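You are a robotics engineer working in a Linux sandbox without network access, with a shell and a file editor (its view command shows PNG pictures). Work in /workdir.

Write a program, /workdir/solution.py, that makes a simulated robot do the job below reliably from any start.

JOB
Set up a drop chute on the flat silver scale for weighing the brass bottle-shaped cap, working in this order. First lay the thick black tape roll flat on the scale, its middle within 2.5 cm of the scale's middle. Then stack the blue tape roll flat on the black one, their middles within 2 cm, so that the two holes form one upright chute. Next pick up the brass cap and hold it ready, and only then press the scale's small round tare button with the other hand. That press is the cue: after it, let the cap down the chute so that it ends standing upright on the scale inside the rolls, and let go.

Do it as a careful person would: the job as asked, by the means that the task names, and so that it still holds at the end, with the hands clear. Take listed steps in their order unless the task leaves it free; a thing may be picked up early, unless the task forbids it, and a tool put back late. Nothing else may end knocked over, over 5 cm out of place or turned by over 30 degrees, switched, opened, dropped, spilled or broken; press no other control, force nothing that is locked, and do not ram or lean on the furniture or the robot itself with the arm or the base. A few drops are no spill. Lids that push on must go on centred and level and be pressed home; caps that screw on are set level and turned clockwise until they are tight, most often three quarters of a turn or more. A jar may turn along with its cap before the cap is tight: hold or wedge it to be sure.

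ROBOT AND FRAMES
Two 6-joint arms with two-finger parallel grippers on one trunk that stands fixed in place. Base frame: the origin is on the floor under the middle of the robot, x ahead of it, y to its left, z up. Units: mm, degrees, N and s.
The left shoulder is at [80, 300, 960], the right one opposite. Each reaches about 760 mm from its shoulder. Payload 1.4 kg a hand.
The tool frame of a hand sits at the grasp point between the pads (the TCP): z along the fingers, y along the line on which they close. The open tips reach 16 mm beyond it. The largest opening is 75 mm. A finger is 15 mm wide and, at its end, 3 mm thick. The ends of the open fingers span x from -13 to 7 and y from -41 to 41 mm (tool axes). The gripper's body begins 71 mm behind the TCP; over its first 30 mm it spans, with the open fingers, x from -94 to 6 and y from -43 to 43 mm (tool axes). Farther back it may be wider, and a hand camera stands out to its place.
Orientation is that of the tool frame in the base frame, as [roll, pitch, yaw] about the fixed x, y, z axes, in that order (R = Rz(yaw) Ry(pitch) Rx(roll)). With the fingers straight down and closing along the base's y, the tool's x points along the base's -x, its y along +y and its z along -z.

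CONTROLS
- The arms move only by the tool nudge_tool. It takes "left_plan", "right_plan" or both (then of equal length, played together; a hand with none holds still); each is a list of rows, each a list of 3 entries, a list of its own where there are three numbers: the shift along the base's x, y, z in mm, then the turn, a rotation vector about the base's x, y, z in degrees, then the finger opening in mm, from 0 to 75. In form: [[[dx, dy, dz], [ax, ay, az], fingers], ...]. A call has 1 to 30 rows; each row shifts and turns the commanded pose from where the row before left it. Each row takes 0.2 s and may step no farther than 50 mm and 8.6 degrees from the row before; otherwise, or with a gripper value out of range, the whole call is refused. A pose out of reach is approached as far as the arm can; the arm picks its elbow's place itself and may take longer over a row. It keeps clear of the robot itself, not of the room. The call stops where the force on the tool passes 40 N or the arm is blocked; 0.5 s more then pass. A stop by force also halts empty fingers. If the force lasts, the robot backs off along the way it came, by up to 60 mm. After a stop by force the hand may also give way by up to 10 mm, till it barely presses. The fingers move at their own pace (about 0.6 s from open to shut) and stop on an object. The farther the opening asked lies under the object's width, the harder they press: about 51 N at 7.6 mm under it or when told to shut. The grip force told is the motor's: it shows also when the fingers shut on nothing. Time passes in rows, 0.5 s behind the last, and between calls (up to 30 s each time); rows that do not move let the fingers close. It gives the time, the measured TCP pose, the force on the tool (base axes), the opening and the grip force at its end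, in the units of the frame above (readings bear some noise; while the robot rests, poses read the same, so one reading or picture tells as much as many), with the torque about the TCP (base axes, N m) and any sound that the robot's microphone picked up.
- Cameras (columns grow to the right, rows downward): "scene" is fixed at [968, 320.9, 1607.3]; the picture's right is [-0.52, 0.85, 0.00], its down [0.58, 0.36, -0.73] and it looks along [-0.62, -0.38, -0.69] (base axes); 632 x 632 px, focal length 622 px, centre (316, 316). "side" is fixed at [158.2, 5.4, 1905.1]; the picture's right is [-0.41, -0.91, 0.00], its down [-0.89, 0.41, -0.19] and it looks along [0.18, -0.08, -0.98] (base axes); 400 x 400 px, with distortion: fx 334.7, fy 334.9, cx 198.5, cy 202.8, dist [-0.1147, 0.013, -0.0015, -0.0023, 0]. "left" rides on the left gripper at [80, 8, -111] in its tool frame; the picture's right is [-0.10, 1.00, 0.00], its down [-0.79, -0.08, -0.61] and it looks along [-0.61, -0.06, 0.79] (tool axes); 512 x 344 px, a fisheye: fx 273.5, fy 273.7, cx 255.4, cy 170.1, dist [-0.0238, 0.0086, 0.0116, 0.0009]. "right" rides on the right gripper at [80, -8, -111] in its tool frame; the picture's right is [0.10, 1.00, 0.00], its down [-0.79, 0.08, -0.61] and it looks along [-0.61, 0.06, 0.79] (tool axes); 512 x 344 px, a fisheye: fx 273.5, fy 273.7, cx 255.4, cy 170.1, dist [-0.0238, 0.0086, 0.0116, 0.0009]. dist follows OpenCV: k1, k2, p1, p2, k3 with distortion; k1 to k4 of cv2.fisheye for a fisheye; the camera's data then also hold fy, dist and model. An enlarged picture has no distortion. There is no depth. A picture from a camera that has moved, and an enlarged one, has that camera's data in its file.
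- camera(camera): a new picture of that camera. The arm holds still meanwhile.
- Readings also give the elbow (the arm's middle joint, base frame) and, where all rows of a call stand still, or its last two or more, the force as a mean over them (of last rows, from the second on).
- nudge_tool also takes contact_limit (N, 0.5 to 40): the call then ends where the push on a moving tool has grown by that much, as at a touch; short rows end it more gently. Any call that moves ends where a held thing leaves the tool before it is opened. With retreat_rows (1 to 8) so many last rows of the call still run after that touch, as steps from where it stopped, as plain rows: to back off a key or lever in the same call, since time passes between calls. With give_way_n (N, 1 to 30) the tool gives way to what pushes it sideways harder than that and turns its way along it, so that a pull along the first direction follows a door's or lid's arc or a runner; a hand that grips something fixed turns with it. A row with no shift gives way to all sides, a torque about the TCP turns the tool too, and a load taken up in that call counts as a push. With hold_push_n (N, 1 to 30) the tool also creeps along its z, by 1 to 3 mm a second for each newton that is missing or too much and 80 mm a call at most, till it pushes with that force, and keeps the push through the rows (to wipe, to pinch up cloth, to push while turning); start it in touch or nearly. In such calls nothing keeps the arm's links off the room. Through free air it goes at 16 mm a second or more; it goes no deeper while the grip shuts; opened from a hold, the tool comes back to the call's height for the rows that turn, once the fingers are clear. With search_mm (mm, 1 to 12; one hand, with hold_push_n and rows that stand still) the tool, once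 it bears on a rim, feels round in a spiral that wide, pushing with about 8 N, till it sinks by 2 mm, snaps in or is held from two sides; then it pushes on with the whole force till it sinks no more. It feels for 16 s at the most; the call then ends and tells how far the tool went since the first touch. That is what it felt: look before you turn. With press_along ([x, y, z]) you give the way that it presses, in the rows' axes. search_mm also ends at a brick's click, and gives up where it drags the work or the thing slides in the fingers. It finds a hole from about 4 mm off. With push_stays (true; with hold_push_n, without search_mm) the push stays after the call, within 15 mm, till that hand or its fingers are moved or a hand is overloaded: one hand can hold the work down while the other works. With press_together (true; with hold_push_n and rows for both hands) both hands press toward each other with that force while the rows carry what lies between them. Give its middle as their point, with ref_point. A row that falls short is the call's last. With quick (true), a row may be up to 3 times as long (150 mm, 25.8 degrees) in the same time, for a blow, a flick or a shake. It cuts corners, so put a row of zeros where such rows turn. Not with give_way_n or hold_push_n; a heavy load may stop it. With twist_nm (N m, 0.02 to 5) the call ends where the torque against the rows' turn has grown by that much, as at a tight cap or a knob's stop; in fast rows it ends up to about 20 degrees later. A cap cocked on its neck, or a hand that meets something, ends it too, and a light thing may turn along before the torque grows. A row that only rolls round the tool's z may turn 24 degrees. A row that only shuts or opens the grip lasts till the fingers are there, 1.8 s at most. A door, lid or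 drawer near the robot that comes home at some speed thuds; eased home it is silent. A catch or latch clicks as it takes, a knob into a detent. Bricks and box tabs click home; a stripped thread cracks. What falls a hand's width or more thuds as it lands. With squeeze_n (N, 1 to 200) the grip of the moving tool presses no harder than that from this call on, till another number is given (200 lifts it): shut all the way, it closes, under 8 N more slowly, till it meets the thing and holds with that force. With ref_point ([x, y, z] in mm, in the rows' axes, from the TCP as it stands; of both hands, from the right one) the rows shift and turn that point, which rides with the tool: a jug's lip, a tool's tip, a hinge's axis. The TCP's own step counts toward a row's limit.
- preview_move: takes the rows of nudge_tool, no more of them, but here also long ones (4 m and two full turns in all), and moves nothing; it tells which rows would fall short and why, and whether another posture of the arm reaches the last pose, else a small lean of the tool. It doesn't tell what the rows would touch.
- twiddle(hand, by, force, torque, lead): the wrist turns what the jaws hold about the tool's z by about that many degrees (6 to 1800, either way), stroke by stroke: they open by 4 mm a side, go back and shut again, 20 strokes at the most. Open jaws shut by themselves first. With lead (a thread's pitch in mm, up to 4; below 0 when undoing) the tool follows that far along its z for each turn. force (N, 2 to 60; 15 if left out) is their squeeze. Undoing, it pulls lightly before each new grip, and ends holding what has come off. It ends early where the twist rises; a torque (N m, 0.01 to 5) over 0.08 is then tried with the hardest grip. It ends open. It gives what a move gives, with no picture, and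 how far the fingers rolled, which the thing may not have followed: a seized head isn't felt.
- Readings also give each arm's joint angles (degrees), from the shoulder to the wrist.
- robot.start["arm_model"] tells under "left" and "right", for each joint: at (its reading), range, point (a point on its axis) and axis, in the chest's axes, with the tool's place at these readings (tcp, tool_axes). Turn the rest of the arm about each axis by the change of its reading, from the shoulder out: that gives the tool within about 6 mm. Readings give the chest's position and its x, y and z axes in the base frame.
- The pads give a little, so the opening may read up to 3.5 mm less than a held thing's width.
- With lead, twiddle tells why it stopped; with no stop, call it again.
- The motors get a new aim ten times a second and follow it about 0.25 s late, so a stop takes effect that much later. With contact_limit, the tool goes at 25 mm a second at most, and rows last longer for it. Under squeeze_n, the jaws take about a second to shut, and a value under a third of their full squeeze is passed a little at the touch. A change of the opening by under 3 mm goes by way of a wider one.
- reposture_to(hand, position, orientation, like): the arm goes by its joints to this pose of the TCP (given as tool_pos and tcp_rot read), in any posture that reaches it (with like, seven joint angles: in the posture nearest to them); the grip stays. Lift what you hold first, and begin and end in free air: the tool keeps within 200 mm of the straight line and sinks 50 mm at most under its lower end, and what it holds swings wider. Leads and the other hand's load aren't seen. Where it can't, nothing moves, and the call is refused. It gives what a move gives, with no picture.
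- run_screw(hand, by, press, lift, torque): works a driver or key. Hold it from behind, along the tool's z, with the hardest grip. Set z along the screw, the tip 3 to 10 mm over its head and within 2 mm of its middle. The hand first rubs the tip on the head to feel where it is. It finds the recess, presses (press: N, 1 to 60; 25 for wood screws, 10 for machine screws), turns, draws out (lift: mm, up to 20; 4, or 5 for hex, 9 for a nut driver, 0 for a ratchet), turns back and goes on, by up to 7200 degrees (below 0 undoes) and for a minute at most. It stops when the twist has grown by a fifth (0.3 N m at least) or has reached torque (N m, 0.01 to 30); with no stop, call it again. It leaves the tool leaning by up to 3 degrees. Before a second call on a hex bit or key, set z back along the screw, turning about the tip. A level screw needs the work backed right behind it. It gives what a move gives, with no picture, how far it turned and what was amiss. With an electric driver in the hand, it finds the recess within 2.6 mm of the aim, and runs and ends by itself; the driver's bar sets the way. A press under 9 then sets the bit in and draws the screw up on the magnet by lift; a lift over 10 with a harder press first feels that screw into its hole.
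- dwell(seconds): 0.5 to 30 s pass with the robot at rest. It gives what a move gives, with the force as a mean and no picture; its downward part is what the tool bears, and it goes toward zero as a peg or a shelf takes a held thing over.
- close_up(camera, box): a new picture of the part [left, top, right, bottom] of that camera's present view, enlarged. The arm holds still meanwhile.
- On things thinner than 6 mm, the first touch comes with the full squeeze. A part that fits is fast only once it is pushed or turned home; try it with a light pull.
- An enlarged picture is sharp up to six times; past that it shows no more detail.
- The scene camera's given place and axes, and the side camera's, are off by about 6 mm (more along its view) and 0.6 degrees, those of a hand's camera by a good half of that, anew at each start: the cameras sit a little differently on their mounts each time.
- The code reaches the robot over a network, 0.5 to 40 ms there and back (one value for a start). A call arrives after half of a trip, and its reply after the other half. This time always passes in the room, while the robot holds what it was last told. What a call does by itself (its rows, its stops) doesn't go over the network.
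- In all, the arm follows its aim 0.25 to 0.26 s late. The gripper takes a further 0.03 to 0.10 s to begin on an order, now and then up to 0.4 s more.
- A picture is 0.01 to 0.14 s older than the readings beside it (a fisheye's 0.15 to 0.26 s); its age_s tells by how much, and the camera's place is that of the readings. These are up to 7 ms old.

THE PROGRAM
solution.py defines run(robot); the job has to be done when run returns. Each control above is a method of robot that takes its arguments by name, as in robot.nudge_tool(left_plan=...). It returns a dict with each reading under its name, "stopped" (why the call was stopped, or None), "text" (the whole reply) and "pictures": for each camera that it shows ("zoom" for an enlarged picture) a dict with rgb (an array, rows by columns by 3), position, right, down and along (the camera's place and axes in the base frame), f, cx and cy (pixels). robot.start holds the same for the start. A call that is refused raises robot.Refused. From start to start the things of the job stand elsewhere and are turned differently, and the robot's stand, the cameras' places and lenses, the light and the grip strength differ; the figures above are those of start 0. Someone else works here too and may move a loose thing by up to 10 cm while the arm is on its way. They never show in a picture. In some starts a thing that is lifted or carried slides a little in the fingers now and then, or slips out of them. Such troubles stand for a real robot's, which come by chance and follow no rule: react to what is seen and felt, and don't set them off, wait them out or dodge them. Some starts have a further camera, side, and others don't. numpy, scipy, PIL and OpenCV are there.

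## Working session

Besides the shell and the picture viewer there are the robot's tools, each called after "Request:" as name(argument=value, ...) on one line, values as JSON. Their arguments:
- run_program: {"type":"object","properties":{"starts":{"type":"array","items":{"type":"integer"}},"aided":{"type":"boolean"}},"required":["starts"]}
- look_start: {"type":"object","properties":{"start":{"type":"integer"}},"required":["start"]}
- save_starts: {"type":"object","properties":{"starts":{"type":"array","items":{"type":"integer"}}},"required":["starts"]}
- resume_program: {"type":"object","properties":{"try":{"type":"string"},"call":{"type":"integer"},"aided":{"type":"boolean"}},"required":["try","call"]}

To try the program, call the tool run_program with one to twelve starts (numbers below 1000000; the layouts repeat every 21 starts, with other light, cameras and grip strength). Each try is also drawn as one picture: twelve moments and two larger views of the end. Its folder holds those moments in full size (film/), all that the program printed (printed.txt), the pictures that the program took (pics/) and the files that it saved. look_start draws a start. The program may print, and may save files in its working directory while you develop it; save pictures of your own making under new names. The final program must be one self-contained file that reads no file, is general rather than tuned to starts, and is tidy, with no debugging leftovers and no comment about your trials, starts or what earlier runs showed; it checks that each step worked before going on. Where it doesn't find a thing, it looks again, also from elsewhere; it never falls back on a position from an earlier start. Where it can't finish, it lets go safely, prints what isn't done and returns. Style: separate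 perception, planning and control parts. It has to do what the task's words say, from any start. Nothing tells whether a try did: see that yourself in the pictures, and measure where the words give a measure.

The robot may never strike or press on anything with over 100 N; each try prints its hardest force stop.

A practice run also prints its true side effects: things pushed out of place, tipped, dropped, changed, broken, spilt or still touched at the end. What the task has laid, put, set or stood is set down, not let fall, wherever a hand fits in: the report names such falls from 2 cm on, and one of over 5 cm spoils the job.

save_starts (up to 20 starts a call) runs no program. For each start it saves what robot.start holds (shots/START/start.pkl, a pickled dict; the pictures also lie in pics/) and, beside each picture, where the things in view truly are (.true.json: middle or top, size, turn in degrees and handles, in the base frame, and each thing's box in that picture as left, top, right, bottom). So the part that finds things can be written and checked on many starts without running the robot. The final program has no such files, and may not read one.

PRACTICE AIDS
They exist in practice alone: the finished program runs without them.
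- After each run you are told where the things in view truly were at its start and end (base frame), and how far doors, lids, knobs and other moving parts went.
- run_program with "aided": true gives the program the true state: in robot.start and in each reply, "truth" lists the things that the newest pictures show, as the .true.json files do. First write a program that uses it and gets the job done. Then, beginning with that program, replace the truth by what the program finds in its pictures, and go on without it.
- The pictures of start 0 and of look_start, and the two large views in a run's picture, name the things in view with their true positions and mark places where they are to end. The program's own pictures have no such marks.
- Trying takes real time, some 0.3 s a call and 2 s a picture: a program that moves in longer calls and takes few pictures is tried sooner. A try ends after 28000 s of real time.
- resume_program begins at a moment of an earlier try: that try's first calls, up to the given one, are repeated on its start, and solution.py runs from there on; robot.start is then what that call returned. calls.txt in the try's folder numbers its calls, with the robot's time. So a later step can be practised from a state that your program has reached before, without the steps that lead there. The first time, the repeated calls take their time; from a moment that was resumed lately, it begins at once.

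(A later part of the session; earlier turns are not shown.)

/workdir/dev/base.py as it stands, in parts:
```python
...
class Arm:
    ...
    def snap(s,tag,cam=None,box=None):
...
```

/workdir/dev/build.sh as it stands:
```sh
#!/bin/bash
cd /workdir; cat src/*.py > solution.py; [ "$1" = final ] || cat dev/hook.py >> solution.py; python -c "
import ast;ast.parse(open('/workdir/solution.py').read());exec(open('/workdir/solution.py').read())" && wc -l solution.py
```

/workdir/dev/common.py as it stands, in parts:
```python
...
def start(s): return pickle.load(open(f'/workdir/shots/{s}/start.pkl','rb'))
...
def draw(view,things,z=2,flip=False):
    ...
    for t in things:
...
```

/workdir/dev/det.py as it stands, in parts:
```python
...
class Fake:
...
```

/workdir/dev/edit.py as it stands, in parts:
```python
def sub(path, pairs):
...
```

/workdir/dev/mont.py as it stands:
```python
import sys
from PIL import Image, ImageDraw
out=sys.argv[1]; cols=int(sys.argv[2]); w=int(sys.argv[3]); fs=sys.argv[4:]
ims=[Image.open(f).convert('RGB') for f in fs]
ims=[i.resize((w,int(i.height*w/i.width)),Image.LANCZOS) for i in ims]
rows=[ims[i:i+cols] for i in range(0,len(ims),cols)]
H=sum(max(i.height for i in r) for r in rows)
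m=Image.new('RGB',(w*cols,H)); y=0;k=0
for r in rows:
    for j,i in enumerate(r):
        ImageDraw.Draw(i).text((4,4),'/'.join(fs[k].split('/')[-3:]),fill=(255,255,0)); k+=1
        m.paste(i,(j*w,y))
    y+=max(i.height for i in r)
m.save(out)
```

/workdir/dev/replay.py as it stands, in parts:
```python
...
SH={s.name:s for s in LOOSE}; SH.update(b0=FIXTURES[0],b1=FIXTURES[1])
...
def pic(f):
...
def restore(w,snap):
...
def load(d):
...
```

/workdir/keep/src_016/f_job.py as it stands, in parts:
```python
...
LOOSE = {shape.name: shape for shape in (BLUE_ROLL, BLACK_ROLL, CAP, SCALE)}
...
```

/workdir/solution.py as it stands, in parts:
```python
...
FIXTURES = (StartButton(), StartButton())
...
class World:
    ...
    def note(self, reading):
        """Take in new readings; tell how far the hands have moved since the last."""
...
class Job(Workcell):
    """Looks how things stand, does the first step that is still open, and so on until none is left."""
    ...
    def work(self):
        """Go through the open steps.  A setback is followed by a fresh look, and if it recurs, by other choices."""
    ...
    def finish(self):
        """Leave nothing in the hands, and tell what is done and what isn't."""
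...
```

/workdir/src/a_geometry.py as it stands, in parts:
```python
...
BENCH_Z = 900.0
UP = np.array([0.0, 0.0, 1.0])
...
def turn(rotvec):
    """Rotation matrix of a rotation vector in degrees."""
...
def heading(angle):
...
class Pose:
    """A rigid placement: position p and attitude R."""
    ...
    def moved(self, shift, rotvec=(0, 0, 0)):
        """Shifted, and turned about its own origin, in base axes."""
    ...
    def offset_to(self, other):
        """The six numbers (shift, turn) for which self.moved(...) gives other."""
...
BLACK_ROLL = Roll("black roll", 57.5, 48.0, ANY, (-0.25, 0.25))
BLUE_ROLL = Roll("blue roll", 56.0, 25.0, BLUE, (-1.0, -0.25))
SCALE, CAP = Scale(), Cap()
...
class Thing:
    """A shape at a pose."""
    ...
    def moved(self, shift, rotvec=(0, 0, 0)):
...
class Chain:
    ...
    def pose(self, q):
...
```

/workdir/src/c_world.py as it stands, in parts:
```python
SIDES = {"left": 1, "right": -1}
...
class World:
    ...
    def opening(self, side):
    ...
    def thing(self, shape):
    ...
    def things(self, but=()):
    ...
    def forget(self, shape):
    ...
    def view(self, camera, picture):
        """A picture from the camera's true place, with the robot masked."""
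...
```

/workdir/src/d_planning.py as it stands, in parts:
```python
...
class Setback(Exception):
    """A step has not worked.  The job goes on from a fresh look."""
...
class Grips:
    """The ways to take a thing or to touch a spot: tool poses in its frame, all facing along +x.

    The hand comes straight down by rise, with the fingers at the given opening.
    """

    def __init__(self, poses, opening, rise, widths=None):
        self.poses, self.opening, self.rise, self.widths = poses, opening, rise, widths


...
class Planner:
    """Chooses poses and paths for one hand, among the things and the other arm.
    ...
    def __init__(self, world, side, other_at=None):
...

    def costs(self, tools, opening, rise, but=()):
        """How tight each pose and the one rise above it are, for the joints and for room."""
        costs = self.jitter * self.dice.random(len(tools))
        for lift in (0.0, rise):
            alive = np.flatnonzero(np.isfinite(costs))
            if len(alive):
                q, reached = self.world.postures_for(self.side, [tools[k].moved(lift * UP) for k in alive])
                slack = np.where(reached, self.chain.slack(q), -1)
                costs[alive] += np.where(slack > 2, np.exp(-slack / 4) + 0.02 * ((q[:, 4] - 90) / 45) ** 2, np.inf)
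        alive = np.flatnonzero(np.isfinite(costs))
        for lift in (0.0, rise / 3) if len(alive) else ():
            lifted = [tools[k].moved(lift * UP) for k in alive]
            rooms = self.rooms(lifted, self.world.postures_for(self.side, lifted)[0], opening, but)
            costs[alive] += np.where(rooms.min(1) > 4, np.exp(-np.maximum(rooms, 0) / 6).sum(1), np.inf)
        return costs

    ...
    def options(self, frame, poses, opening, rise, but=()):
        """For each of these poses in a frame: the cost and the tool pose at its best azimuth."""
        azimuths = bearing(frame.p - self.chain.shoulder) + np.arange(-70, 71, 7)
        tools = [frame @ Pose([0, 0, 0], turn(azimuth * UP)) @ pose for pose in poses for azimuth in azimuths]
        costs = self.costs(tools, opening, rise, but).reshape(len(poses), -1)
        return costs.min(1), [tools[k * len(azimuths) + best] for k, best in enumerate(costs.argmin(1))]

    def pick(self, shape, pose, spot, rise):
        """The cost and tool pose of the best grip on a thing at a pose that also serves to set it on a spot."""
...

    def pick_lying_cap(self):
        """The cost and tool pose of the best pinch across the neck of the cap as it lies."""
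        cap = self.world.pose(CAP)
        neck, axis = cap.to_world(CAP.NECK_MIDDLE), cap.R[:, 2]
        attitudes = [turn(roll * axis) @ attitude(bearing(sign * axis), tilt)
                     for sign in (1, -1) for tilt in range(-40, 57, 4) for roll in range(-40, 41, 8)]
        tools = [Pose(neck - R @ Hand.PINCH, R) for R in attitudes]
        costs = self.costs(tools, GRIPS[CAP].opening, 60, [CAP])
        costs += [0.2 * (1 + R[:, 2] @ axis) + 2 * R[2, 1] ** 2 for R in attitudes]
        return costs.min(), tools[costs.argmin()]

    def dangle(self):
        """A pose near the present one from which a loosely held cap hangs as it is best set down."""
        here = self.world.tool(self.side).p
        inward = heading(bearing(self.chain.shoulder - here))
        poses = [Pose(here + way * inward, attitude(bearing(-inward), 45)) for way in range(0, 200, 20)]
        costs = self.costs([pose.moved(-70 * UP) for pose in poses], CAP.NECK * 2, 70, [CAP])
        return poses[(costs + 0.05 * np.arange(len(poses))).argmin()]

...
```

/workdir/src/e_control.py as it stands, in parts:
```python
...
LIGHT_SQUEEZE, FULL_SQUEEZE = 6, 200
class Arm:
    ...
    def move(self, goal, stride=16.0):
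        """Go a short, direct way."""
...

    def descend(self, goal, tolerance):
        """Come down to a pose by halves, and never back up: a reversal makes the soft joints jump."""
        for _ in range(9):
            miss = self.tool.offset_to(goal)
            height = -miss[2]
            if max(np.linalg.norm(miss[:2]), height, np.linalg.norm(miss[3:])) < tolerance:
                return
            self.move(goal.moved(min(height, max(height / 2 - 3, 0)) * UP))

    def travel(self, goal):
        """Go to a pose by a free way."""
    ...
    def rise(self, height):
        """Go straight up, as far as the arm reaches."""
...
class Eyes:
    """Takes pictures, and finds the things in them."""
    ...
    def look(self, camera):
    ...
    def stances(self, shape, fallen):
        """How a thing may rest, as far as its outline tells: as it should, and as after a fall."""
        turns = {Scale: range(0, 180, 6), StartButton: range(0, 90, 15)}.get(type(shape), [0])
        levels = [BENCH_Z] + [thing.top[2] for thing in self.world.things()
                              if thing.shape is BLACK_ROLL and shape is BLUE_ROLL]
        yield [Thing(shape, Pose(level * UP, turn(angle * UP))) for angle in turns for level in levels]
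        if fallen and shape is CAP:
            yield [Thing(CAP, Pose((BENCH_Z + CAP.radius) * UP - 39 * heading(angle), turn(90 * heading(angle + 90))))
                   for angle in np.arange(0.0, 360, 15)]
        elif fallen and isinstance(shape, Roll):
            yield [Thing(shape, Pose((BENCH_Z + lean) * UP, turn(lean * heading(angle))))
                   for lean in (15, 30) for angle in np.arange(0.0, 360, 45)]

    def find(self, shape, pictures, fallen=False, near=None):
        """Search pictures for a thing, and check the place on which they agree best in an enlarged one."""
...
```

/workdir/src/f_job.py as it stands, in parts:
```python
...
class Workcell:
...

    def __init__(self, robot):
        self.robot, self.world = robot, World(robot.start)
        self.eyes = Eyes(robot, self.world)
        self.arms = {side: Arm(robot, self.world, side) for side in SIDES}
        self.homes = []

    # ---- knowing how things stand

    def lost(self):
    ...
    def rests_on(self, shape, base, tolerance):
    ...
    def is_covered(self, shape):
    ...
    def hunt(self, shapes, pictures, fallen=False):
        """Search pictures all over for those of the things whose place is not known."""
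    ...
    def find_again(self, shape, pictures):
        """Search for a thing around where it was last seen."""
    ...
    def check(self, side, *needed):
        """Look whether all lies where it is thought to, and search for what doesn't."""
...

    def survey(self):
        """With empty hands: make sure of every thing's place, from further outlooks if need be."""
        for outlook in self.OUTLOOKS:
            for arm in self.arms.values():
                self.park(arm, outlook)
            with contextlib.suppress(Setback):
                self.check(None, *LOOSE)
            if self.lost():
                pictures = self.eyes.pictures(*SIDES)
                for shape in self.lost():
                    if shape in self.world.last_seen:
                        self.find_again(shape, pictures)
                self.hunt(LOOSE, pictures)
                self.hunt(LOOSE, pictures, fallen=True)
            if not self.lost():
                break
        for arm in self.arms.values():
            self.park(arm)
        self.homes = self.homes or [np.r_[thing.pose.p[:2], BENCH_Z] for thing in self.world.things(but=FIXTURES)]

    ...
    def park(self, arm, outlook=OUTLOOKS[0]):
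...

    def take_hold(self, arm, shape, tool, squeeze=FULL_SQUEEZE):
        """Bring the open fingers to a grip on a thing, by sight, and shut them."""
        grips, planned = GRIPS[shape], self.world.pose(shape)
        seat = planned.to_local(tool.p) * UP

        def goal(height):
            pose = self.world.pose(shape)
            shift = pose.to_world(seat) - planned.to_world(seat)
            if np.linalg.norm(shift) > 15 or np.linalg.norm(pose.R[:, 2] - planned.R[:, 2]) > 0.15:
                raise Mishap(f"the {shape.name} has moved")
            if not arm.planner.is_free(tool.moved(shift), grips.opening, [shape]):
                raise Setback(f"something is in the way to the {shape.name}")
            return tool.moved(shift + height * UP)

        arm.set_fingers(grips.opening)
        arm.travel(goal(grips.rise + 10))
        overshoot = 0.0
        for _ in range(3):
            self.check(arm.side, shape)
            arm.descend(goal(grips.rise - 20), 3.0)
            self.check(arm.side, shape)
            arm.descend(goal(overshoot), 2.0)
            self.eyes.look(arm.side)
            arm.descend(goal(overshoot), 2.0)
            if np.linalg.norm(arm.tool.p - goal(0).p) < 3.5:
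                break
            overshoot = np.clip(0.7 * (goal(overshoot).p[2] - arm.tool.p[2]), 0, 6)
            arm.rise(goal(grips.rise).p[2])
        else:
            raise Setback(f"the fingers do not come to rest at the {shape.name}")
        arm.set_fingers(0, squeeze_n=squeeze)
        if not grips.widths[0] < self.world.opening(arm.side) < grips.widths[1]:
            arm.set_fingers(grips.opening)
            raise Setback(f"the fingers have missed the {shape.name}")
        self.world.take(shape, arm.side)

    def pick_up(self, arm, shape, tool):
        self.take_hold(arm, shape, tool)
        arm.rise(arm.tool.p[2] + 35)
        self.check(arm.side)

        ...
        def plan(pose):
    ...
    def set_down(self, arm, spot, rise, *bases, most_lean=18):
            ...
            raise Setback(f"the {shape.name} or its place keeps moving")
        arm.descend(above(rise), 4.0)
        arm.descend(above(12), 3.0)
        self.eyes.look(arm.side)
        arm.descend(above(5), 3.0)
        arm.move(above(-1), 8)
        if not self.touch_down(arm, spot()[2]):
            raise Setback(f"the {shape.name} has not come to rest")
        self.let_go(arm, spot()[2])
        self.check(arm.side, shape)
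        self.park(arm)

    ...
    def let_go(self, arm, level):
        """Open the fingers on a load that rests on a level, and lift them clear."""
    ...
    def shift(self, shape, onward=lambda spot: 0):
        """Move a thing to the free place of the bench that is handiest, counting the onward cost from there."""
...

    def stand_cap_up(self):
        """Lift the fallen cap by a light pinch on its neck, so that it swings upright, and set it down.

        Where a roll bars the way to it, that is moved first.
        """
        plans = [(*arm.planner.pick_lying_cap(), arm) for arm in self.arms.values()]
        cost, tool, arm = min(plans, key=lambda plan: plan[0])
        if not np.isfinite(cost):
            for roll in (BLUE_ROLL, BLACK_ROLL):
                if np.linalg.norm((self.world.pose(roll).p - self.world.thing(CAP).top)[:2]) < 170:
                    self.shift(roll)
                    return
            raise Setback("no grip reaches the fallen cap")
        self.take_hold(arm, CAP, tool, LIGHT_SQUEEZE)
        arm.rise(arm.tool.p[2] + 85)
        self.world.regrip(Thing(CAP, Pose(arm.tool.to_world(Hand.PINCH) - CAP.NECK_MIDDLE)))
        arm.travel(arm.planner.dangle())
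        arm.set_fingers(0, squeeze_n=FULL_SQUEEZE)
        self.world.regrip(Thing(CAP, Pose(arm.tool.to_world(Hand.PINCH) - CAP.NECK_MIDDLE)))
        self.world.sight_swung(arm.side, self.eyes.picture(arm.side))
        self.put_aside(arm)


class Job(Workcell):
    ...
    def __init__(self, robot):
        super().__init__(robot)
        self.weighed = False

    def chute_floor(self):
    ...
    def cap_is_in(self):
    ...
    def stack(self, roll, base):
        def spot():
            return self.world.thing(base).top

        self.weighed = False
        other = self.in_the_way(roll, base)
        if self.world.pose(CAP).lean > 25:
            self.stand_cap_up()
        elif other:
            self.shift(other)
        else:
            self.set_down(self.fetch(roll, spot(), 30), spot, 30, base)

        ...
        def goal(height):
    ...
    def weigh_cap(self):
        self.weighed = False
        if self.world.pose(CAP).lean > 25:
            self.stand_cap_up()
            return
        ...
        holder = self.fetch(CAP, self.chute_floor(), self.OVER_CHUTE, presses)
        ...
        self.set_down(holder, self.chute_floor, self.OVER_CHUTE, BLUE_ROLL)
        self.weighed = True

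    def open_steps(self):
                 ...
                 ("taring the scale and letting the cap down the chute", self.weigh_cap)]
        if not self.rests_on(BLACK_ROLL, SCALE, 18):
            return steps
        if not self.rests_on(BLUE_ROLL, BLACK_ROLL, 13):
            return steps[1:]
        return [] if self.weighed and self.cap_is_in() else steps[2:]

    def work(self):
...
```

```bash
cd /workdir && cat dev/edit.py && cat dev/hook.py && cat dev/scen.py dev/scen.sh && ls runs | tail -30
```

```text
def sub(path, pairs):
    s=open(path).read()
    for a,b in pairs:
        assert s.count(a)==1,(path,a,s.count(a))
        s=s.replace(a,b)
    open(path,'w').write(s)


# ---- development instrumentation
import pickle as _pickle, time as _time, traceback as _tb
from PIL import Image as _Image
_LOG = []; _N = [0]; _TRUTH = {}; _SNAP = []
_NAMES = {'black roll': 'duct tape', 'blue roll': 'masking tape', 'scale': 'parts scale', 'brass cap': 'brass master cap'}
def _key(k): return 'b%d' % FIXTURES.index(k) if k in FIXTURES else getattr(k, 'name', k)
def _f(v, n=1): return '[' + ' '.join(f'{x:.{n}f}' for x in np.ravel(v)) + ']'
def _log(*a): _LOG.append(f'{_N[0]:3d} ' + ' '.join(str(x) for x in a))
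class _Robot:
    def __init__(s, r): s.r = r; s.start = r.start; s.Refused = r.Refused; s.last = r.start; s.truth(r.start)
    def truth(s, reply):
        for t in reply.get('truth') or []: _TRUTH[t['name']] = t
    def __getattr__(s, name):
        def call(**k):
            reply = getattr(s.r, name)(**k); _N[0] += 1; s.truth(reply)
            if name == 'nudge_tool':
                side = 'left' if 'left_plan' in k else 'right'; rows = k[side + '_plan']
                d = np.sum([r[0] for r in rows], 0); moved = np.array(reply[side + '_tool_pos']) - s.last[side + '_tool_pos']
                extra = {a: b for a, b in reply.items() if not a.startswith(('left_', 'right_', 'chest', 'left joints', 'right joints')) and a not in ('t', 'text', 'truth', 'pictures') and not a.startswith('stopped in') and b}
                _log(f't{reply["t"]:.0f}', side[0], len(rows), 'cmd', _f(d), 'lag', _f(moved - d), 'F', _f(reply[side + '_wrist_force'], 0), 'w', rows[0][2], reply[side + '_width'], {a: b for a, b in k.items() if 'plan' not in a} or '', extra or '')
                s.last = reply
            return reply
        return call
def _draw(view, things, z, flip):
    rgb = view.rgb.copy(); rgb[view.hidden > 0, 1] += .06
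    im = cv2.resize((np.clip(rgb, 0, 1) ** .8 * 255).astype(np.uint8), None, fx=z, fy=z, interpolation=cv2.INTER_CUBIC)
    for t in things:
        for p in Edges(view, t, [x for x in things if x is not t]).pixels:
            cv2.circle(im, tuple(int(v) for v in np.round(((p + .5) * z - .5) * 8)), 7, (255, 0, 255), -1, cv2.LINE_AA, 3)
    return np.ascontiguousarray(im[::-1, ::-1]) if flip else im
_observe = World.observe
def _obs(self, camera, picture, *a, **k):
    before = {side: self.tool(side) for side in SIDES}; was = {n: self.thing(n).middle for n in self.origins}
    _SNAP.append((_N[0], camera, (self.mean.copy(), self.covariance.copy(), {_key(k): v for k, v in self.blocks.items()}, {_key(k): v for k, v in self.holders.items()}), {_key(n): (p.p, p.R) for n, p in self.origins.items()}, {a: b for a, b in self.reading.items() if a not in ('pictures', 'text')}, dict(_TRUTH)))
    r = _observe(self, camera, picture, *a, **k); o = ''
    for n in self.origins:
        if n in r or self.holders[n]:
            o += f' {_key(n)[:3]}:' + (f'{r[n]:.2f}' if n in r else '-')
            t = self.thing(n)
            if n in was and np.linalg.norm(t.middle - was[n]) > 3: o += '>' + _f(t.middle - was[n], 0)
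            T = _TRUTH.get(_NAMES.get(n.name))
            if T and (self.holders[n] or np.linalg.norm(t.middle - T['centre']) > 5): o += f'e{_f(t.middle - T["centre"], 0)}lean{t.pose.lean:.0f}/{T["tilt"]}'
    _log('LOOK', camera, '' if picture.get('model') or picture['f'] < 900 and camera == 'scene' else 'zoom', o, 'corr ' + _f(before[camera].offset_to(self.tool(camera))) if camera in SIDES else '')
    _Image.fromarray(_draw(self.view(camera, picture), self.things(), 2, camera in SIDES)).save(f'o{_N[0]:03d}_{camera}.jpg', quality=80)
    return r
World.observe = _obs
def _wrap(cls, name, show=lambda r: ''):
    inner = getattr(cls, name)
    def outer(self, *a, **k):
        t0 = _time.time(); args = [getattr(x, 'side', getattr(x, 'name', x)) for x in a if isinstance(x, (str, Arm)) or hasattr(x, 'name')]
        if cls is Job: _log('==', name, *args)
        try: r = inner(self, *a, **k)
        except Exception as e:
            _log('!!', name, *args, repr(e)); raise
        if cls is not Job: _log('--', name, getattr(self, 'side', ''), *args, show(r), f'{_time.time() - t0:.1f}s')
        return r
    setattr(cls, name, outer)
def _tool(r): return f'cost {r[0]:.2f} at {_f(r[1].p, 0)} az {bearing(r[1].R[:, 2]):.0f} tilt {180 - r[1].lean:.0f} roll {np.degrees(np.arcsin(r[1].R[2, 1])):.0f}'
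for _n in 'first_look take_hold set_down press_tare clear_hands survey stand_cap_up put_aside shift hold_ready find_again leave_load'.split(): _wrap(Job, _n)
_wrap(Planner, 'pick', _tool); _wrap(Planner, 'touch', _tool); _wrap(Planner, 'pick_lying_cap', _tool); _wrap(Planner, 'place', _f); _wrap(Eyes, 'find', str); _wrap(Eyes, 'find_cap_in', str); _wrap(World, 'sight_swung', str)
_run = run
def run(robot):
    t0 = _time.time()
    try: _run(_Robot(robot))
    except Exception: _LOG.append(_tb.format_exc()); print(_tb.format_exc()[-700:])
    finally:
        open('log.txt', 'w').write('\n'.join(_LOG) + '\n'); _pickle.dump(_SNAP, open('snap.pkl', 'wb'))
        print('calls', _N[0], 'real', round(_time.time() - t0), '')


# ---- development scenario: drop a carried thing
import os as _os, sys as _sys
_dice = np.random.default_rng(int.from_bytes(_os.urandom(4), 'little'))
_DROPS = [_CHOICES[_dice.integers(len(_CHOICES))]]
_send = Arm.send
def _dropping(self, steps, **limits):
    callers = []; f = _sys._getframe(1)
    while f: callers.append(f.f_code.co_name); f = f.f_back
    if _DROPS and getattr(self.world.load(self.side), 'name', 0) == _DROPS[0][0] and all(c in callers for c in _DROPS[0][1]) and len(steps) > 6:
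        name, _, lo, hi = _DROPS.pop(0)
        k = max(1, int((len(steps) - 3) * _dice.uniform(lo, hi)))
        rows = [[s[:3], s[3:], 0] for s in np.array(steps).tolist()][:min(k, 25)]
        tail = np.array(steps)[min(k, 25)].tolist()
        self.robot.nudge_tool(**{f"{self.side}_plan": rows + [[tail[:3], tail[3:], GRIPS[self.world.load(self.side)].opening]] + [[[0] * 3, [0] * 3, GRIPS[self.world.load(self.side)].opening]] * 2})
        print('DROP', name, _, k, len(steps)); _log('!! DROP', name, _, k, len(steps))
        return _send(self, [STILL] * 4)
    return _send(self, steps, **limits)
Arm.send = _dropping
#!/bin/bash
# usage: scen.sh "<python list of choices>" [extra python]
cd /workdir && dev/build.sh && echo "_CHOICES = $1" >> solution.py && cat dev/scen.py >> solution.py && echo "$2" >> solution.py && python -m py_compile solution.py && echo scenario ok
019_start42
019_start43
019_start44
019_start45
019_start46
019_start47
019_start48
019_start49
019_start50
019_start51
019_start52
019_start53
021_start1001
021_start1005
021_start1007
021_start1010
021_start1013
021_start1014
021_start1016
021_start1017
022_start0
022_start1
022_start12
022_start13
022_start2
022_start4
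022_start6
022_start7
022_start8
022_start9
```

```bash
cd /workdir && cp -r src keep/src_022 && cat > /tmp/e.py <<'EOF'
import sys; sys.path.insert(0,'dev')
from edit import sub
sub('src/f_job.py', [
("""        self.homes = []

""", """        self.homes = []         # where the loose things have stood
        self.laid = set()       # the things that have come to their present place by being set down

"""),
("""    def survey(self):
        \"\"\"With empty hands: make sure of every thing's place, from further outlooks if need be.\"\"\"
        for outlook in self.OUTLOOKS:
            for arm in self.arms.values():
                self.park(arm, outlook)
            with contextlib.suppress(Setback):
                self.check(None, *LOOSE)
            if self.lost():
                pictures = self.eyes.pictures(*SIDES)
                for shape in self.lost():
                    if shape in self.world.last_seen:
                        self.find_again(shape, pictures)
                self.hunt(LOOSE, pictures)
                self.hunt(LOOSE, pictures, fallen=True)
            if not self.lost():
""", """    def seek_lost(self):
        \"\"\"Search with all cameras for the things whose place is not known.\"\"\"
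        if self.lost():
            pictures = self.eyes.pictures(*SIDES)
            for shape in self.lost():
                if shape in self.world.last_seen:
                    self.find_again(shape, pictures)
            self.hunt(LOOSE, pictures)
            self.hunt(LOOSE, pictures, fallen=True)

    def survey(self):
        \"\"\"With empty hands: make sure of every thing's place, from further outlooks if need be.\"\"\"
        for outlook in self.OUTLOOKS:
            for arm in self.arms.values():
                self.park(arm, outlook)
            self.seek_lost()            # first, since a thing that has fallen may hide another
            with contextlib.suppress(Setback):
                self.check(None, *LOOSE)
            self.seek_lost()
            if not self.lost():
"""),
("""    def take_hold(self, arm, shape, tool, squeeze=FULL_SQUEEZE):
        \"\"\"Bring the open fingers to a grip on a thing, by sight, and shut them.\"\"\"
""", """    def take_hold(self, arm, shape, tool, up, squeeze):
        \"\"\"Bring the open fingers down a line to a grip on a thing, by sight, and shut them.\"\"\"
"""),
("            return tool.moved(shift + height * UP)\n", "            return tool.moved(shift + height * up)\n"),
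("""        arm.travel(goal(grips.rise + 10))
        overshoot = 0.0
""", """        arm.travel(goal(grips.rise + 10))
        self.laid.discard(shape)
        overshoot = 0.0
"""),
("arm.descend(goal(grips.rise - 20), 3.0)", "arm.descend(goal(grips.rise - 20), 3.0, up)"),
("""            arm.descend(goal(overshoot), 2.0)
            self.eyes.look(arm.side)
            arm.descend(goal(overshoot), 2.0)
""", """            arm.descend(goal(overshoot), 2.0, up)
            self.eyes.look(arm.side)
            arm.descend(goal(overshoot), 2.0, up)
"""),
("""            overshoot = np.clip(0.7 * (goal(overshoot).p[2] - arm.tool.p[2]), 0, 6)
            arm.rise(goal(grips.rise).p[2])
""", """            overshoot = np.clip(0.7 * (goal(overshoot).p - arm.tool.p) @ up, 0, 6)
            arm.move(arm.tool.moved(grips.rise * up), 20)
"""),
("        self.take_hold(arm, shape, tool)\n", "        self.take_hold(arm, shape, tool, self.world.pose(shape).R[:, 2], FULL_SQUEEZE)\n"),
("""        self.let_go(arm, spot()[2])
""", """        self.let_go(arm, spot()[2])
        self.laid.add(shape)
"""),
("""    def stand_cap_up(self):
        \"\"\"Lift the fallen cap by a light pinch on its neck, so that it swings upright, and set it down.

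        Where a roll bars the way to it, that is moved first.
        \"\"\"
        plans = [(*arm.planner.pick_lying_cap(), arm) for arm in self.arms.values()]
        cost, tool, arm = min(plans, key=lambda plan: plan[0])
        if not np.isfinite(cost):
            for roll in (BLUE_ROLL, BLACK_ROLL):
                if np.linalg.norm((self.world.pose(roll).p - self.world.thing(CAP).top)[:2]) < 170:
                    self.shift(roll)
                    return
            raise Setback("no grip reaches the fallen cap")
        self.take_hold(arm, CAP, tool, LIGHT_SQUEEZE)
""", """    def best_pinch(self, *gone):
        \"\"\"The cost, tool pose and arm of the best pinch on the fallen cap, if these things were gone.\"\"\"
        return min([(*arm.planner.pick_lying_cap(gone), arm) for arm in self.arms.values()], key=lambda plan: plan[0])

    def clear_way_to_cap(self):
        \"\"\"Move away a roll that keeps the fingers from the fallen cap.\"\"\"
        neck = self.world.thing(CAP).top
        for rolls in ([BLUE_ROLL], [BLACK_ROLL], [BLUE_ROLL, BLACK_ROLL]):
            if np.isfinite(self.best_pinch(*rolls)[0]):
                first = BLUE_ROLL if self.is_covered(rolls[0]) else rolls[0]
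                self.shift(first, lambda spot: 300 / np.linalg.norm(spot - neck))
                return
        raise Setback("no grip reaches the fallen cap")

    def stand_cap_up(self):
        \"\"\"Lift the fallen cap by a light pinch on its neck, so that it swings upright, and set it down.\"\"\"
        cost, tool, arm = self.best_pinch()
        if not np.isfinite(cost):
            self.clear_way_to_cap()
            return
        self.take_hold(arm, CAP, tool, UP, LIGHT_SQUEEZE)
"""),
("""    def __init__(self, robot):
        super().__init__(robot)
        self.weighed = False

""", ""),
("""        self.weighed = False
        other = """, """        other = """),
("""        self.weighed = False
        if self.world.pose(CAP).lean > 25:""", """        if self.world.pose(CAP).lean > 25:"""),
("""        self.weighed = True
""", ""),
("""        if not self.rests_on(BLACK_ROLL, SCALE, 18):
            return steps
        if not self.rests_on(BLUE_ROLL, BLACK_ROLL, 13):
            return steps[1:]
        return [] if self.weighed and self.cap_is_in() else steps[2:]
""", """        if not (BLACK_ROLL in self.laid and self.rests_on(BLACK_ROLL, SCALE, 18)):
            return steps
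        if not (BLUE_ROLL in self.laid and self.rests_on(BLUE_ROLL, BLACK_ROLL, 13)):
            return steps[1:]
        return [] if CAP in self.laid and self.cap_is_in() else steps[2:]
"""),
])
sub('src/d_planning.py', [
("    The hand comes straight down by rise, with the fingers at the given opening.\n",
 "    The hand comes down the thing's axis by rise, with the fingers at the given opening.\n"),
("""    def costs(self, tools, opening, rise, but=()):
        \"\"\"How tight each pose and the one rise above it are, for the joints and for room.\"\"\"
        costs = self.jitter * self.dice.random(len(tools))
        for lift in (0.0, rise):
""", """    def costs(self, tools, opening, back, but=()):
        \"\"\"How tight each pose is, and the way back from it, for the joints and for room.\"\"\"
        costs = self.jitter * self.dice.random(len(tools))
        for lift in (0.0, back):
"""),
("[tools[k].moved(lift * UP) for k in alive])\n                slack", "[tools[k].moved(lift) for k in alive])\n                slack"),
("""        for lift in (0.0, rise / 3) if len(alive) else ():
            lifted = [tools[k].moved(lift * UP) for k in alive]
""", """        for lift in (0.0, back / 3) if len(alive) else ():
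            lifted = [tools[k].moved(lift) for k in alive]
"""),
("costs = self.costs(tools, opening, rise, but).reshape", "costs = self.costs(tools, opening, rise * frame.R[:, 2], but).reshape"),
("""    def pick_lying_cap(self):
        \"\"\"The cost and tool pose of the best pinch across the neck of the cap as it lies.\"\"\"
""", """    def pick_lying_cap(self, but=()):
        \"\"\"The cost and tool pose of the best pinch across the neck of the cap as it lies.\"\"\"
"""),
("GRIPS[CAP].opening, 60, [CAP])", "GRIPS[CAP].opening, 60 * UP, [CAP, *but])"),
("CAP.NECK * 2, 70, [CAP])", "CAP.NECK * 2, 70 * UP, [CAP])"),
])
sub('src/e_control.py', [
("""    def descend(self, goal, tolerance):
        \"\"\"Come down to a pose by halves, and never back up: a reversal makes the soft joints jump.\"\"\"
        for _ in range(9):
            miss = self.tool.offset_to(goal)
            height = -miss[2]
            if max(np.linalg.norm(miss[:2]), height, np.linalg.norm(miss[3:])) < tolerance:
                return
            self.move(goal.moved(min(height, max(height / 2 - 3, 0)) * UP))
""", """    def descend(self, goal, tolerance, up=UP):
        \"\"\"Come down a line to a pose by halves, and never back up: a reversal makes the soft joints jump.\"\"\"
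        for _ in range(9):
            miss = self.tool.offset_to(goal)
            height = -miss[:3] @ up
            if max(np.linalg.norm(miss[:3] + height * up), height, np.linalg.norm(miss[3:])) < tolerance:
                return
            self.move(goal.moved(min(height, max(height / 2 - 3, 0)) * up))
"""),
("""            yield [Thing(shape, Pose((BENCH_Z + lean) * UP, turn(lean * heading(angle))))
                   for lean in (15, 30) for angle in np.arange(0.0, 360, 45)]
""", """            for lean, step in [(15, 45), (30, 45), (45, 30), (60, 20)]:
                level = BENCH_Z + shape.radius * np.sin(np.radians(lean))
                yield [Thing(shape, Pose(level * UP, turn(lean * heading(angle))))
                       for angle in np.arange(0.0, 360, step)]
"""),
])
EOF
python /tmp/e.py && dev/build.sh && cat dev/replay.py && grep -n "DROP\|!!\|-- find" runs/022_start4/log.txt | head -60
```

```text
1948 solution.py
exec(open('dev/common.py').read())
SH={s.name:s for s in LOOSE}; SH.update(b0=FIXTURES[0],b1=FIXTURES[1])
def pics(d):
    calls=[int(l.split()[0]) for l in open(d+'/calls.txt') if l.split()[-1] in('camera','close_up')]
    fs=[f for f in sorted(glob.glob(d+'/pics/*.png')) if not os.path.basename(f).startswith('000_')]
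    assert len(calls)==len(fs),(len(calls),len(fs))
    return dict(zip(calls,fs))
def pic(f):
    p=json.load(open(f[:-3]+'json')); p['rgb']=np.array(Image.open(f).convert('RGB')); return p
def restore(w,snap):
    n,cam,(m,c,b,h),o,rd,tr=snap
    w.mean,w.covariance=m.copy(),c.copy(); w.blocks={SH.get(k,k):v for k,v in b.items()}; w.holders={SH[k]:v for k,v in h.items()}
    w.origins={SH[k]:Pose(*v) for k,v in o.items()}; w.reading=rd
def load(d):
    return World(start(int(d.split('start')[1])%21)),pickle.load(open(d+'/snap.pkl','rb')),pics(d)
2:  1 -- find  start button True 5.3s
3:  2 -- find  start button True 7.0s
4:  3 -- find  blue roll True 2.8s
5:  4 -- find  black roll True 2.5s
6:  5 -- find  brass cap True 2.2s
7:  6 -- find  scale True 13.6s
41: 37 !! DROP black roll ['set_down', 'travel'] 10 21
43: 38 !! set_down left scale Mishap('the black roll has slipped out of the fingers')
51: 49 -- find  black roll True 24.5s
59: 54 !! take_hold left black roll Mishap('the black roll has moved')
130:121 !! DROP blue roll ['set_down', 'travel'] 11 19
132:122 !! set_down right black roll Mishap('the blue roll has slipped out of the fingers')
139:131 -- find  blue roll False 29.1s
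140:131 -- find  blue roll False 19.7s
141:131 -- find  blue roll False 215.2s
146:140 -- find  blue roll False 34.9s
147:140 -- find  blue roll False 26.0s
148:140 -- find  blue roll False 116.5s
153:149 -- find  blue roll False 20.6s
154:149 -- find  blue roll False 10.1s
155:149 -- find  blue roll False 81.3s
160:158 -- find  blue roll False 22.2s
161:158 -- find  blue roll False 15.1s
162:158 -- find  blue roll False 83.8s
167:167 -- find  blue roll False 19.2s
168:167 -- find  blue roll False 9.7s
169:167 -- find  blue roll False 81.5s
```

```bash
cd /workdir && sed -n 128,142p runs/022_start4/log.txt | cut -c1-220; cat dev/common.py; tail -20 runs/022_start4/calls.txt | head -5; sed -n 118,134p runs/022_start4/calls.txt; cat dev/det.py | head -50
```

```text
120 -- place right [0.0 20.8 0.0] 0.1s
121 t178 r 14 cmd [33.4 157.7 68.4] lag [1.1 -0.1 18.5] F [-6 -2 -4] w 0 45.9  
121 !! DROP blue roll ['set_down', 'travel'] 11 19
122 t180 r 4 cmd [0.0 0.0 0.0] lag [0.0 0.3 0.2] F [-5 -2 -2] w 0.0 0.0  
122 !! set_down right black roll Mishap('the blue roll has slipped out of the fingers')
122 == clear_hands
123 t184 r 17 cmd [-250.8 -223.5 36.8] lag [5.1 0.2 -2.9] F [1 -1 1] w 0.0 0.0  
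124 t185 r 3 cmd [0.0 0.0 0.0] lag [-1.4 -0.5 -0.6] F [0 0 -0] w 40.0 39.9  
124 == survey
125 LOOK scene   b0:0.87 b1:0.84 bra:0.87 sca:0.66 bla:0.86 
131 == find_again blue roll
131 -- find  blue roll False 29.1s
131 -- find  blue roll False 19.7s
131 -- find  blue roll False 215.2s
132 t220 l 13 cmd [38.3 -188.3 3.2] lag [-2.2 1.4 0.1] F [-3 2 -4] w 46.0 45.5  
import sys,os,pickle,glob,json,time
os.environ['OMP_NUM_THREADS']='1'; os.environ['OPENBLAS_NUM_THREADS']='1'
exec(''.join(open(f).read() for f in sorted(glob.glob('/workdir/src/*.py'))))
cv2.setNumThreads(1)
from PIL import Image
np.set_printoptions(suppress=True,linewidth=200,precision=1)
def start(s): return pickle.load(open(f'/workdir/shots/{s}/start.pkl','rb'))
def truth(s):
    T={}
    for k in (s%21,s%21+21,s):
      for f in glob.glob(f'/workdir/shots/{k}/pics/*.true.json'):
        for t in json.load(open(f))['things']: T[t['name']]=t
    return T
def true_things(T):
    o={}
    for n,s in [('duct tape',BLACK_ROLL),('masking tape',BLUE_ROLL),('parts scale',SCALE),('brass master cap',CAP)]:
        if n in T: o[n]=Thing(s,Pose([*T[n]['centre'][:2],T[n]['foot_top_z'][0]],turn([0,0,T[n]['yaw']])))
    for n,s in zip(['left start button','right start button'],FIXTURES):
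        if n in T: o[n]=Thing(s,Pose([*T[n]['centre'][:2],900]))
    return o
def draw(view,things,z=2,flip=False):
    rgb=view.rgb.copy(); rgb[view.hidden>0,1]+=.08
    im=cv2.resize((np.clip(rgb,0,1)*255).astype(np.uint8),None,fx=z,fy=z,interpolation=cv2.INTER_CUBIC)
    for t in things:
        e=Edges(view,t,[x for x in things if x is not t and not isinstance(x.shape,Hand)])
        for p in e.pixels: cv2.circle(im,tuple(np.round(((p+.5)*z-.5)*8).astype(int)),8,(255,0,255),-1,cv2.LINE_AA,3)
    return np.ascontiguousarray(im[::-1,::-1]) if flip else im
150 298.0 s nudge_tool
151 301.0 s nudge_tool
152 301.0 s camera
153 301.2 s camera
154 301.3 s camera
118 173.0 s camera
119 174.2 s dwell
120 174.2 s camera
121 177.9 s nudge_tool
122 179.7 s nudge_tool
123 183.6 s nudge_tool
124 185.0 s nudge_tool
125 185.0 s camera
126 185.2 s camera
127 185.2 s camera
128 186.2 s dwell
129 186.2 s camera
130 187.3 s dwell
131 187.3 s camera
132 220.4 s nudge_tool
133 223.8 s nudge_tool
134 223.8 s camera
exec(open('dev/common.py').read())
from multiprocessing import Pool
class Fake:
    def __init__(s,d): s.start=d; s.n=0
    def close_up(s,camera,box):
        s.n+=1
        p=dict(s.start['pictures'][camera]); v=View(p); l,t,r,b=box; N=632; z=N/(r-l)
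        q={k:p[k] for k in('position','right','down','along')}; q.update(f=p['f']*z,cx=(p['cx']-l)*z,cy=(p['cy']-t)*z)
        u,w=np.meshgrid(np.arange(N),np.arange(N)); rays=np.stack([(u+.5-q['cx'])/q['f'],(w+.5-q['cy'])/q['f'],np.ones((N,N))],-1)
        px=v.project(v.pose.to_world(rays*500)).astype(np.float32)
        q['rgb']=cv2.remap(np.asarray(p['rgb']),px,None,cv2.INTER_CUBIC)
        return {**s.start,'pictures':{'zoom':q}}
def job(s):
    d=start(s)
    if os.environ.get('NOSIDE'): del d['pictures']['side']
    W=World(d); R=Fake(d); E=Eyes(R,W); T=true_things(truth(s)); o=f'{s:2d} {"S" if "side" in E.fixed else " "}'
    for n,sh in [('b1',FIXTURES[0]),('b2',FIXTURES[1]),('blue',BLUE_ROLL),('black',BLACK_ROLL),('cap',CAP),('scale',SCALE)]:
        t0=time.time(); ok=E.find(sh,{c:d['pictures'][c] for c in E.fixed})
        if ok:
            c=[t for t in T.values() if t.shape.name==sh.name]; e=min([np.linalg.norm(t.middle-W.thing(sh).middle) for t in c]+[999])
            a=abs(turn_between(c[0].pose.R,W.pose(sh).R)[2]) if sh is SCALE else 0
            o+=f' {n}:{e:.0f}'+('!!!' if e>30 or a>8 or W.pose(sh).lean>2 else '')
        else: o+=f' {n}:MISSED'
        o+=f'({time.time()-t0:.0f}s)'
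    return o+f' zooms {R.n}'
if __name__=='__main__':
  with Pool(2) as p:
    for o in p.imap(job,[int(a) for a in sys.argv[1:]] or range(40)): print(o,flush=True)
```

```bash
cd /workdir && cat > dev/refind.py <<'EOF'
exec(open('dev/replay.py').read())
src=open('dev/det.py').read(); exec(src[src.index('class Fake'):src.index('def job')])
d,n,name=sys.argv[1],int(sys.argv[2]),sys.argv[3]
w,snaps,P=load(d); s=[x for x in snaps if x[0]<=n][-1]; restore(w,s)
ps={}
for c in sorted(P):
    cam=os.path.basename(P[c])[4:-4]
    if s[0]<c<=n and cam!='zoom': ps[cam]=pic(P[c])
print(list(ps),[x.name for x in w.origins])
R=Fake({**w.reading,'pictures':ps}); E=Eyes(R,w); sh=SH[name]; w.forget(sh)
near=np.array(json.loads(sys.argv[4])) if len(sys.argv)>4 else None
t0=time.time(); ok=E.find(sh,ps,True,near); print(ok,time.time()-t0)
if ok: t=w.thing(sh); print(t.middle,t.pose.lean,t.pose.R[:,2])
ims=[cv2.resize(draw(w.view(c,p),w.things(),2,c in SIDES),None,fx=1,fy=1) for c,p in ps.items()]
for c,im in zip(ps,ims): Image.fromarray(im).save(f'/tmp/rf_{c}.png')
if ok and isinstance(sh,Roll):
    for side in SIDES:
        c,tool=Planner(w,side).pick(sh,w.pose(sh),w.thing(BLACK_ROLL).top,30); print(side,c,tool.p,tool.R[:,2])
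EOF
tail -12 runs/022_start4/printed.txt; python dev/refind.py runs/022_start4 131 "blue roll" "[500,0,1000]"
```

```text
DROP black roll ['set_down', 'travel'] 10 21
Setback: the black roll has slipped out of the fingers.
Setback: the black roll has moved.
DROP blue roll ['set_down', 'travel'] 11 19
Setback: the blue roll has slipped out of the fingers.
The place of the blue roll is not known.
Not done: stacking the blue roll on the black one; taring the scale and letting the cap down the chute.
calls 169 real 1322 
['scene', 'side', 'left', 'right'] ['start button', 'start button', 'brass cap', 'scale', 'black roll']
True 15.133142471313477
[ 532.3 -132.4  950.7] 49.52509690116539 [ 0.  -0.8  0.6]
left inf [ 575.5 -151.4  945.6] [-0.1  0.5 -0.9]
right 0.0679682186649769 [ 566.6 -120.   980.5] [ 0.5  0.2 -0.9]
```

```bash
cd /workdir && python dev/mont.py /tmp/m.png 2 700 /tmp/rf_scene.png /tmp/rf_right.png
```

```text
(no output)
```

View /tmp/m.png

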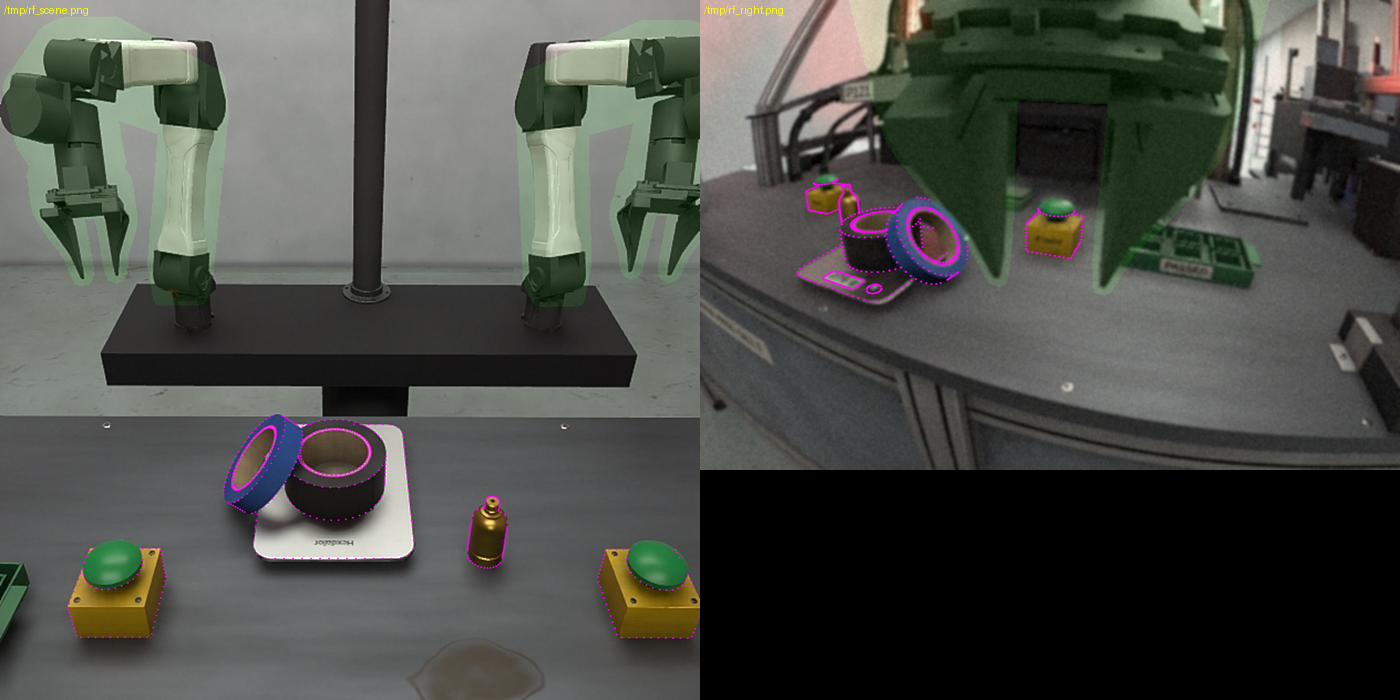

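```bash
cd /workdir && cat > dev/resume.py <<'EOF'


# ---- development: go on from a snapshot of an earlier try
def _resumed(robot):
    d, n, laid = _RESUME
    first = _pickle.load(open('/workdir/shots/%s/start.pkl' % d.split('start')[1], 'rb'))
    now, robot.start = robot.start, first
    job = Job(robot); w = job.world
    SH = {s.name: s for s in LOOSE}; SH.update(b0=FIXTURES[0], b1=FIXTURES[1])
    snaps = _pickle.load(open('/workdir/runs/' + d + '/snap.pkl', 'rb'))
    def restore(snap):
        _, cam, (m, c, b, h), o, rd, tr = snap
        w.mean, w.covariance = m.copy(), c.copy(); w.blocks = {SH.get(k, k): v for k, v in b.items()}; w.holders = {SH[k]: v for k, v in h.items()}
        w.origins = {SH[k]: Pose(*v) for k, v in o.items()}; w.reading = rd
    restore(snaps[4]); job.homes = [np.r_[t.pose.p[:2], BENCH_Z] for t in w.things(but=FIXTURES)]
    restore([s for s in snaps if s[0] <= n][-1]); w.note(now)
    job.laid = {SH[x] for x in laid}
    for side, arm in job.arms.items(): arm.opening = float(round(w.opening(side)))
    job.work(); job.finish()
_run = _resumed
EOF
cat > dev/resume.sh <<'EOF'
#!/bin/bash
cd /workdir && dev/build.sh && echo "_RESUME = $1" >> solution.py && cat dev/resume.py >> solution.py && echo "$2" >> solution.py && python -m py_compile solution.py && echo resume ok
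EOF
chmod +x dev/resume.sh; dev/resume.sh "('022_start4',125,['black roll'])"; ls shots | tr '\n' ' '; head -3 runs/022_start4/calls.txt
```

```text
1948 solution.py
resume ok
0 1 10 1000 1001 1002 1003 1004 1005 1006 1007 1008 1009 1010 1011 1012 1013 1014 1015 1016 1017 1018 1019 11 12 13 14 15 16 17 18 19 2 20 21 22 23 24 25 26 27 28 29 3 30 31 32 33 34 35 36 37 38 39 4 5 6 7 8 9 1 2.2 s close_up
2 4.5 s close_up
3 5.5 s close_up
```

Request:
resume_program(try="022_start4", call=124)

```text
start 4: the program ran to its end; ended at 382 s after 120 calls; force stops 0; side effects: none; picture: runs/023_start4/film.png
truly, at the start (base frame, mm): duct tape middle [427.0, 258.0, 924.0], turned -176.0 degrees; parts scale middle [529.0, -50.0, 909.0], turned -90.0 degrees; masking tape middle [511.0, -257.0, 912.0], turned -122.0 degrees; brass master cap middle [618.0, 110.0, 939.0], turned -40.0 degrees; parts scale tare button middle [443.0, -105.0, 919.0], slid to -0.0 (shut 0.0, open 2.0); right start button middle [685.0, -255.0, 962.0], slid to -0.0 (shut 0.0, open 4.0); left start button middle [685.0, 255.0, 962.0], slid to -0.0 (shut 0.0, open 4.0); pocket tray middle [718.0, -460.0, 915.0], turned -93.0 degrees
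truly, at the end (base frame, mm): duct tape middle [529.0, -50.0, 942.0], turned 136.0 degrees; parts scale middle [529.0, -50.0, 909.0], turned -90.0 degrees; masking tape middle [531.0, -50.0, 978.0], turned -23.0 degrees; brass master cap middle [531.0, -52.0, 957.0], turned -58.0 degrees; parts scale tare button middle [443.0, -105.0, 919.0], slid to -0.0 (shut 0.0, open 2.0); ring lift switch middle [410.0, 690.0, 987.0], turned to 0.0 degrees (shut 0.0, open 60.0); gauge plunger middle [445.0, -740.0, 1152.0], slid to -0.0 (shut 0.0, open 32.0); left start button middle [685.0, 255.0, 962.0], slid to -0.0 (shut 0.0, open 4.0); right start button middle [685.0, -255.0, 962.0], slid to -0.0 (shut 0.0, open 4.0)
truly, parts that move: parts scale tare button slides from 0 (shut) to 2 (open) mm: -0 at the start, -0 to 2 on the way, -0 at the end; right start button slides from 0 (shut) to 4 (open) mm: -0 at the start, -0 to -0 on the way, -0 at the end; left start button slides from 0 (shut) to 4 (open) mm: -0 at the start, -0 to -0 on the way, -0 at the end; ring lift switch turns from 0 (shut) to 60 (open) degrees: 0 at the start, 0 to 0 on the way, 0 at the end; gauge plunger slides from 0 (shut) to 32 (open) mm: -0 at the start, -0 to -0 on the way, -0 at the end; count button slides from 0 (shut) to 4 (open) mm: -0 at the start, -0 to -0 on the way, -0 at the end; park button slides from 0 (shut) to 4 (open) mm: -0 at the start, -0 to -0 on the way, -0 at the end
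Done: the cap stands upright in the chute on the tared scale.
calls 120 real 407
```

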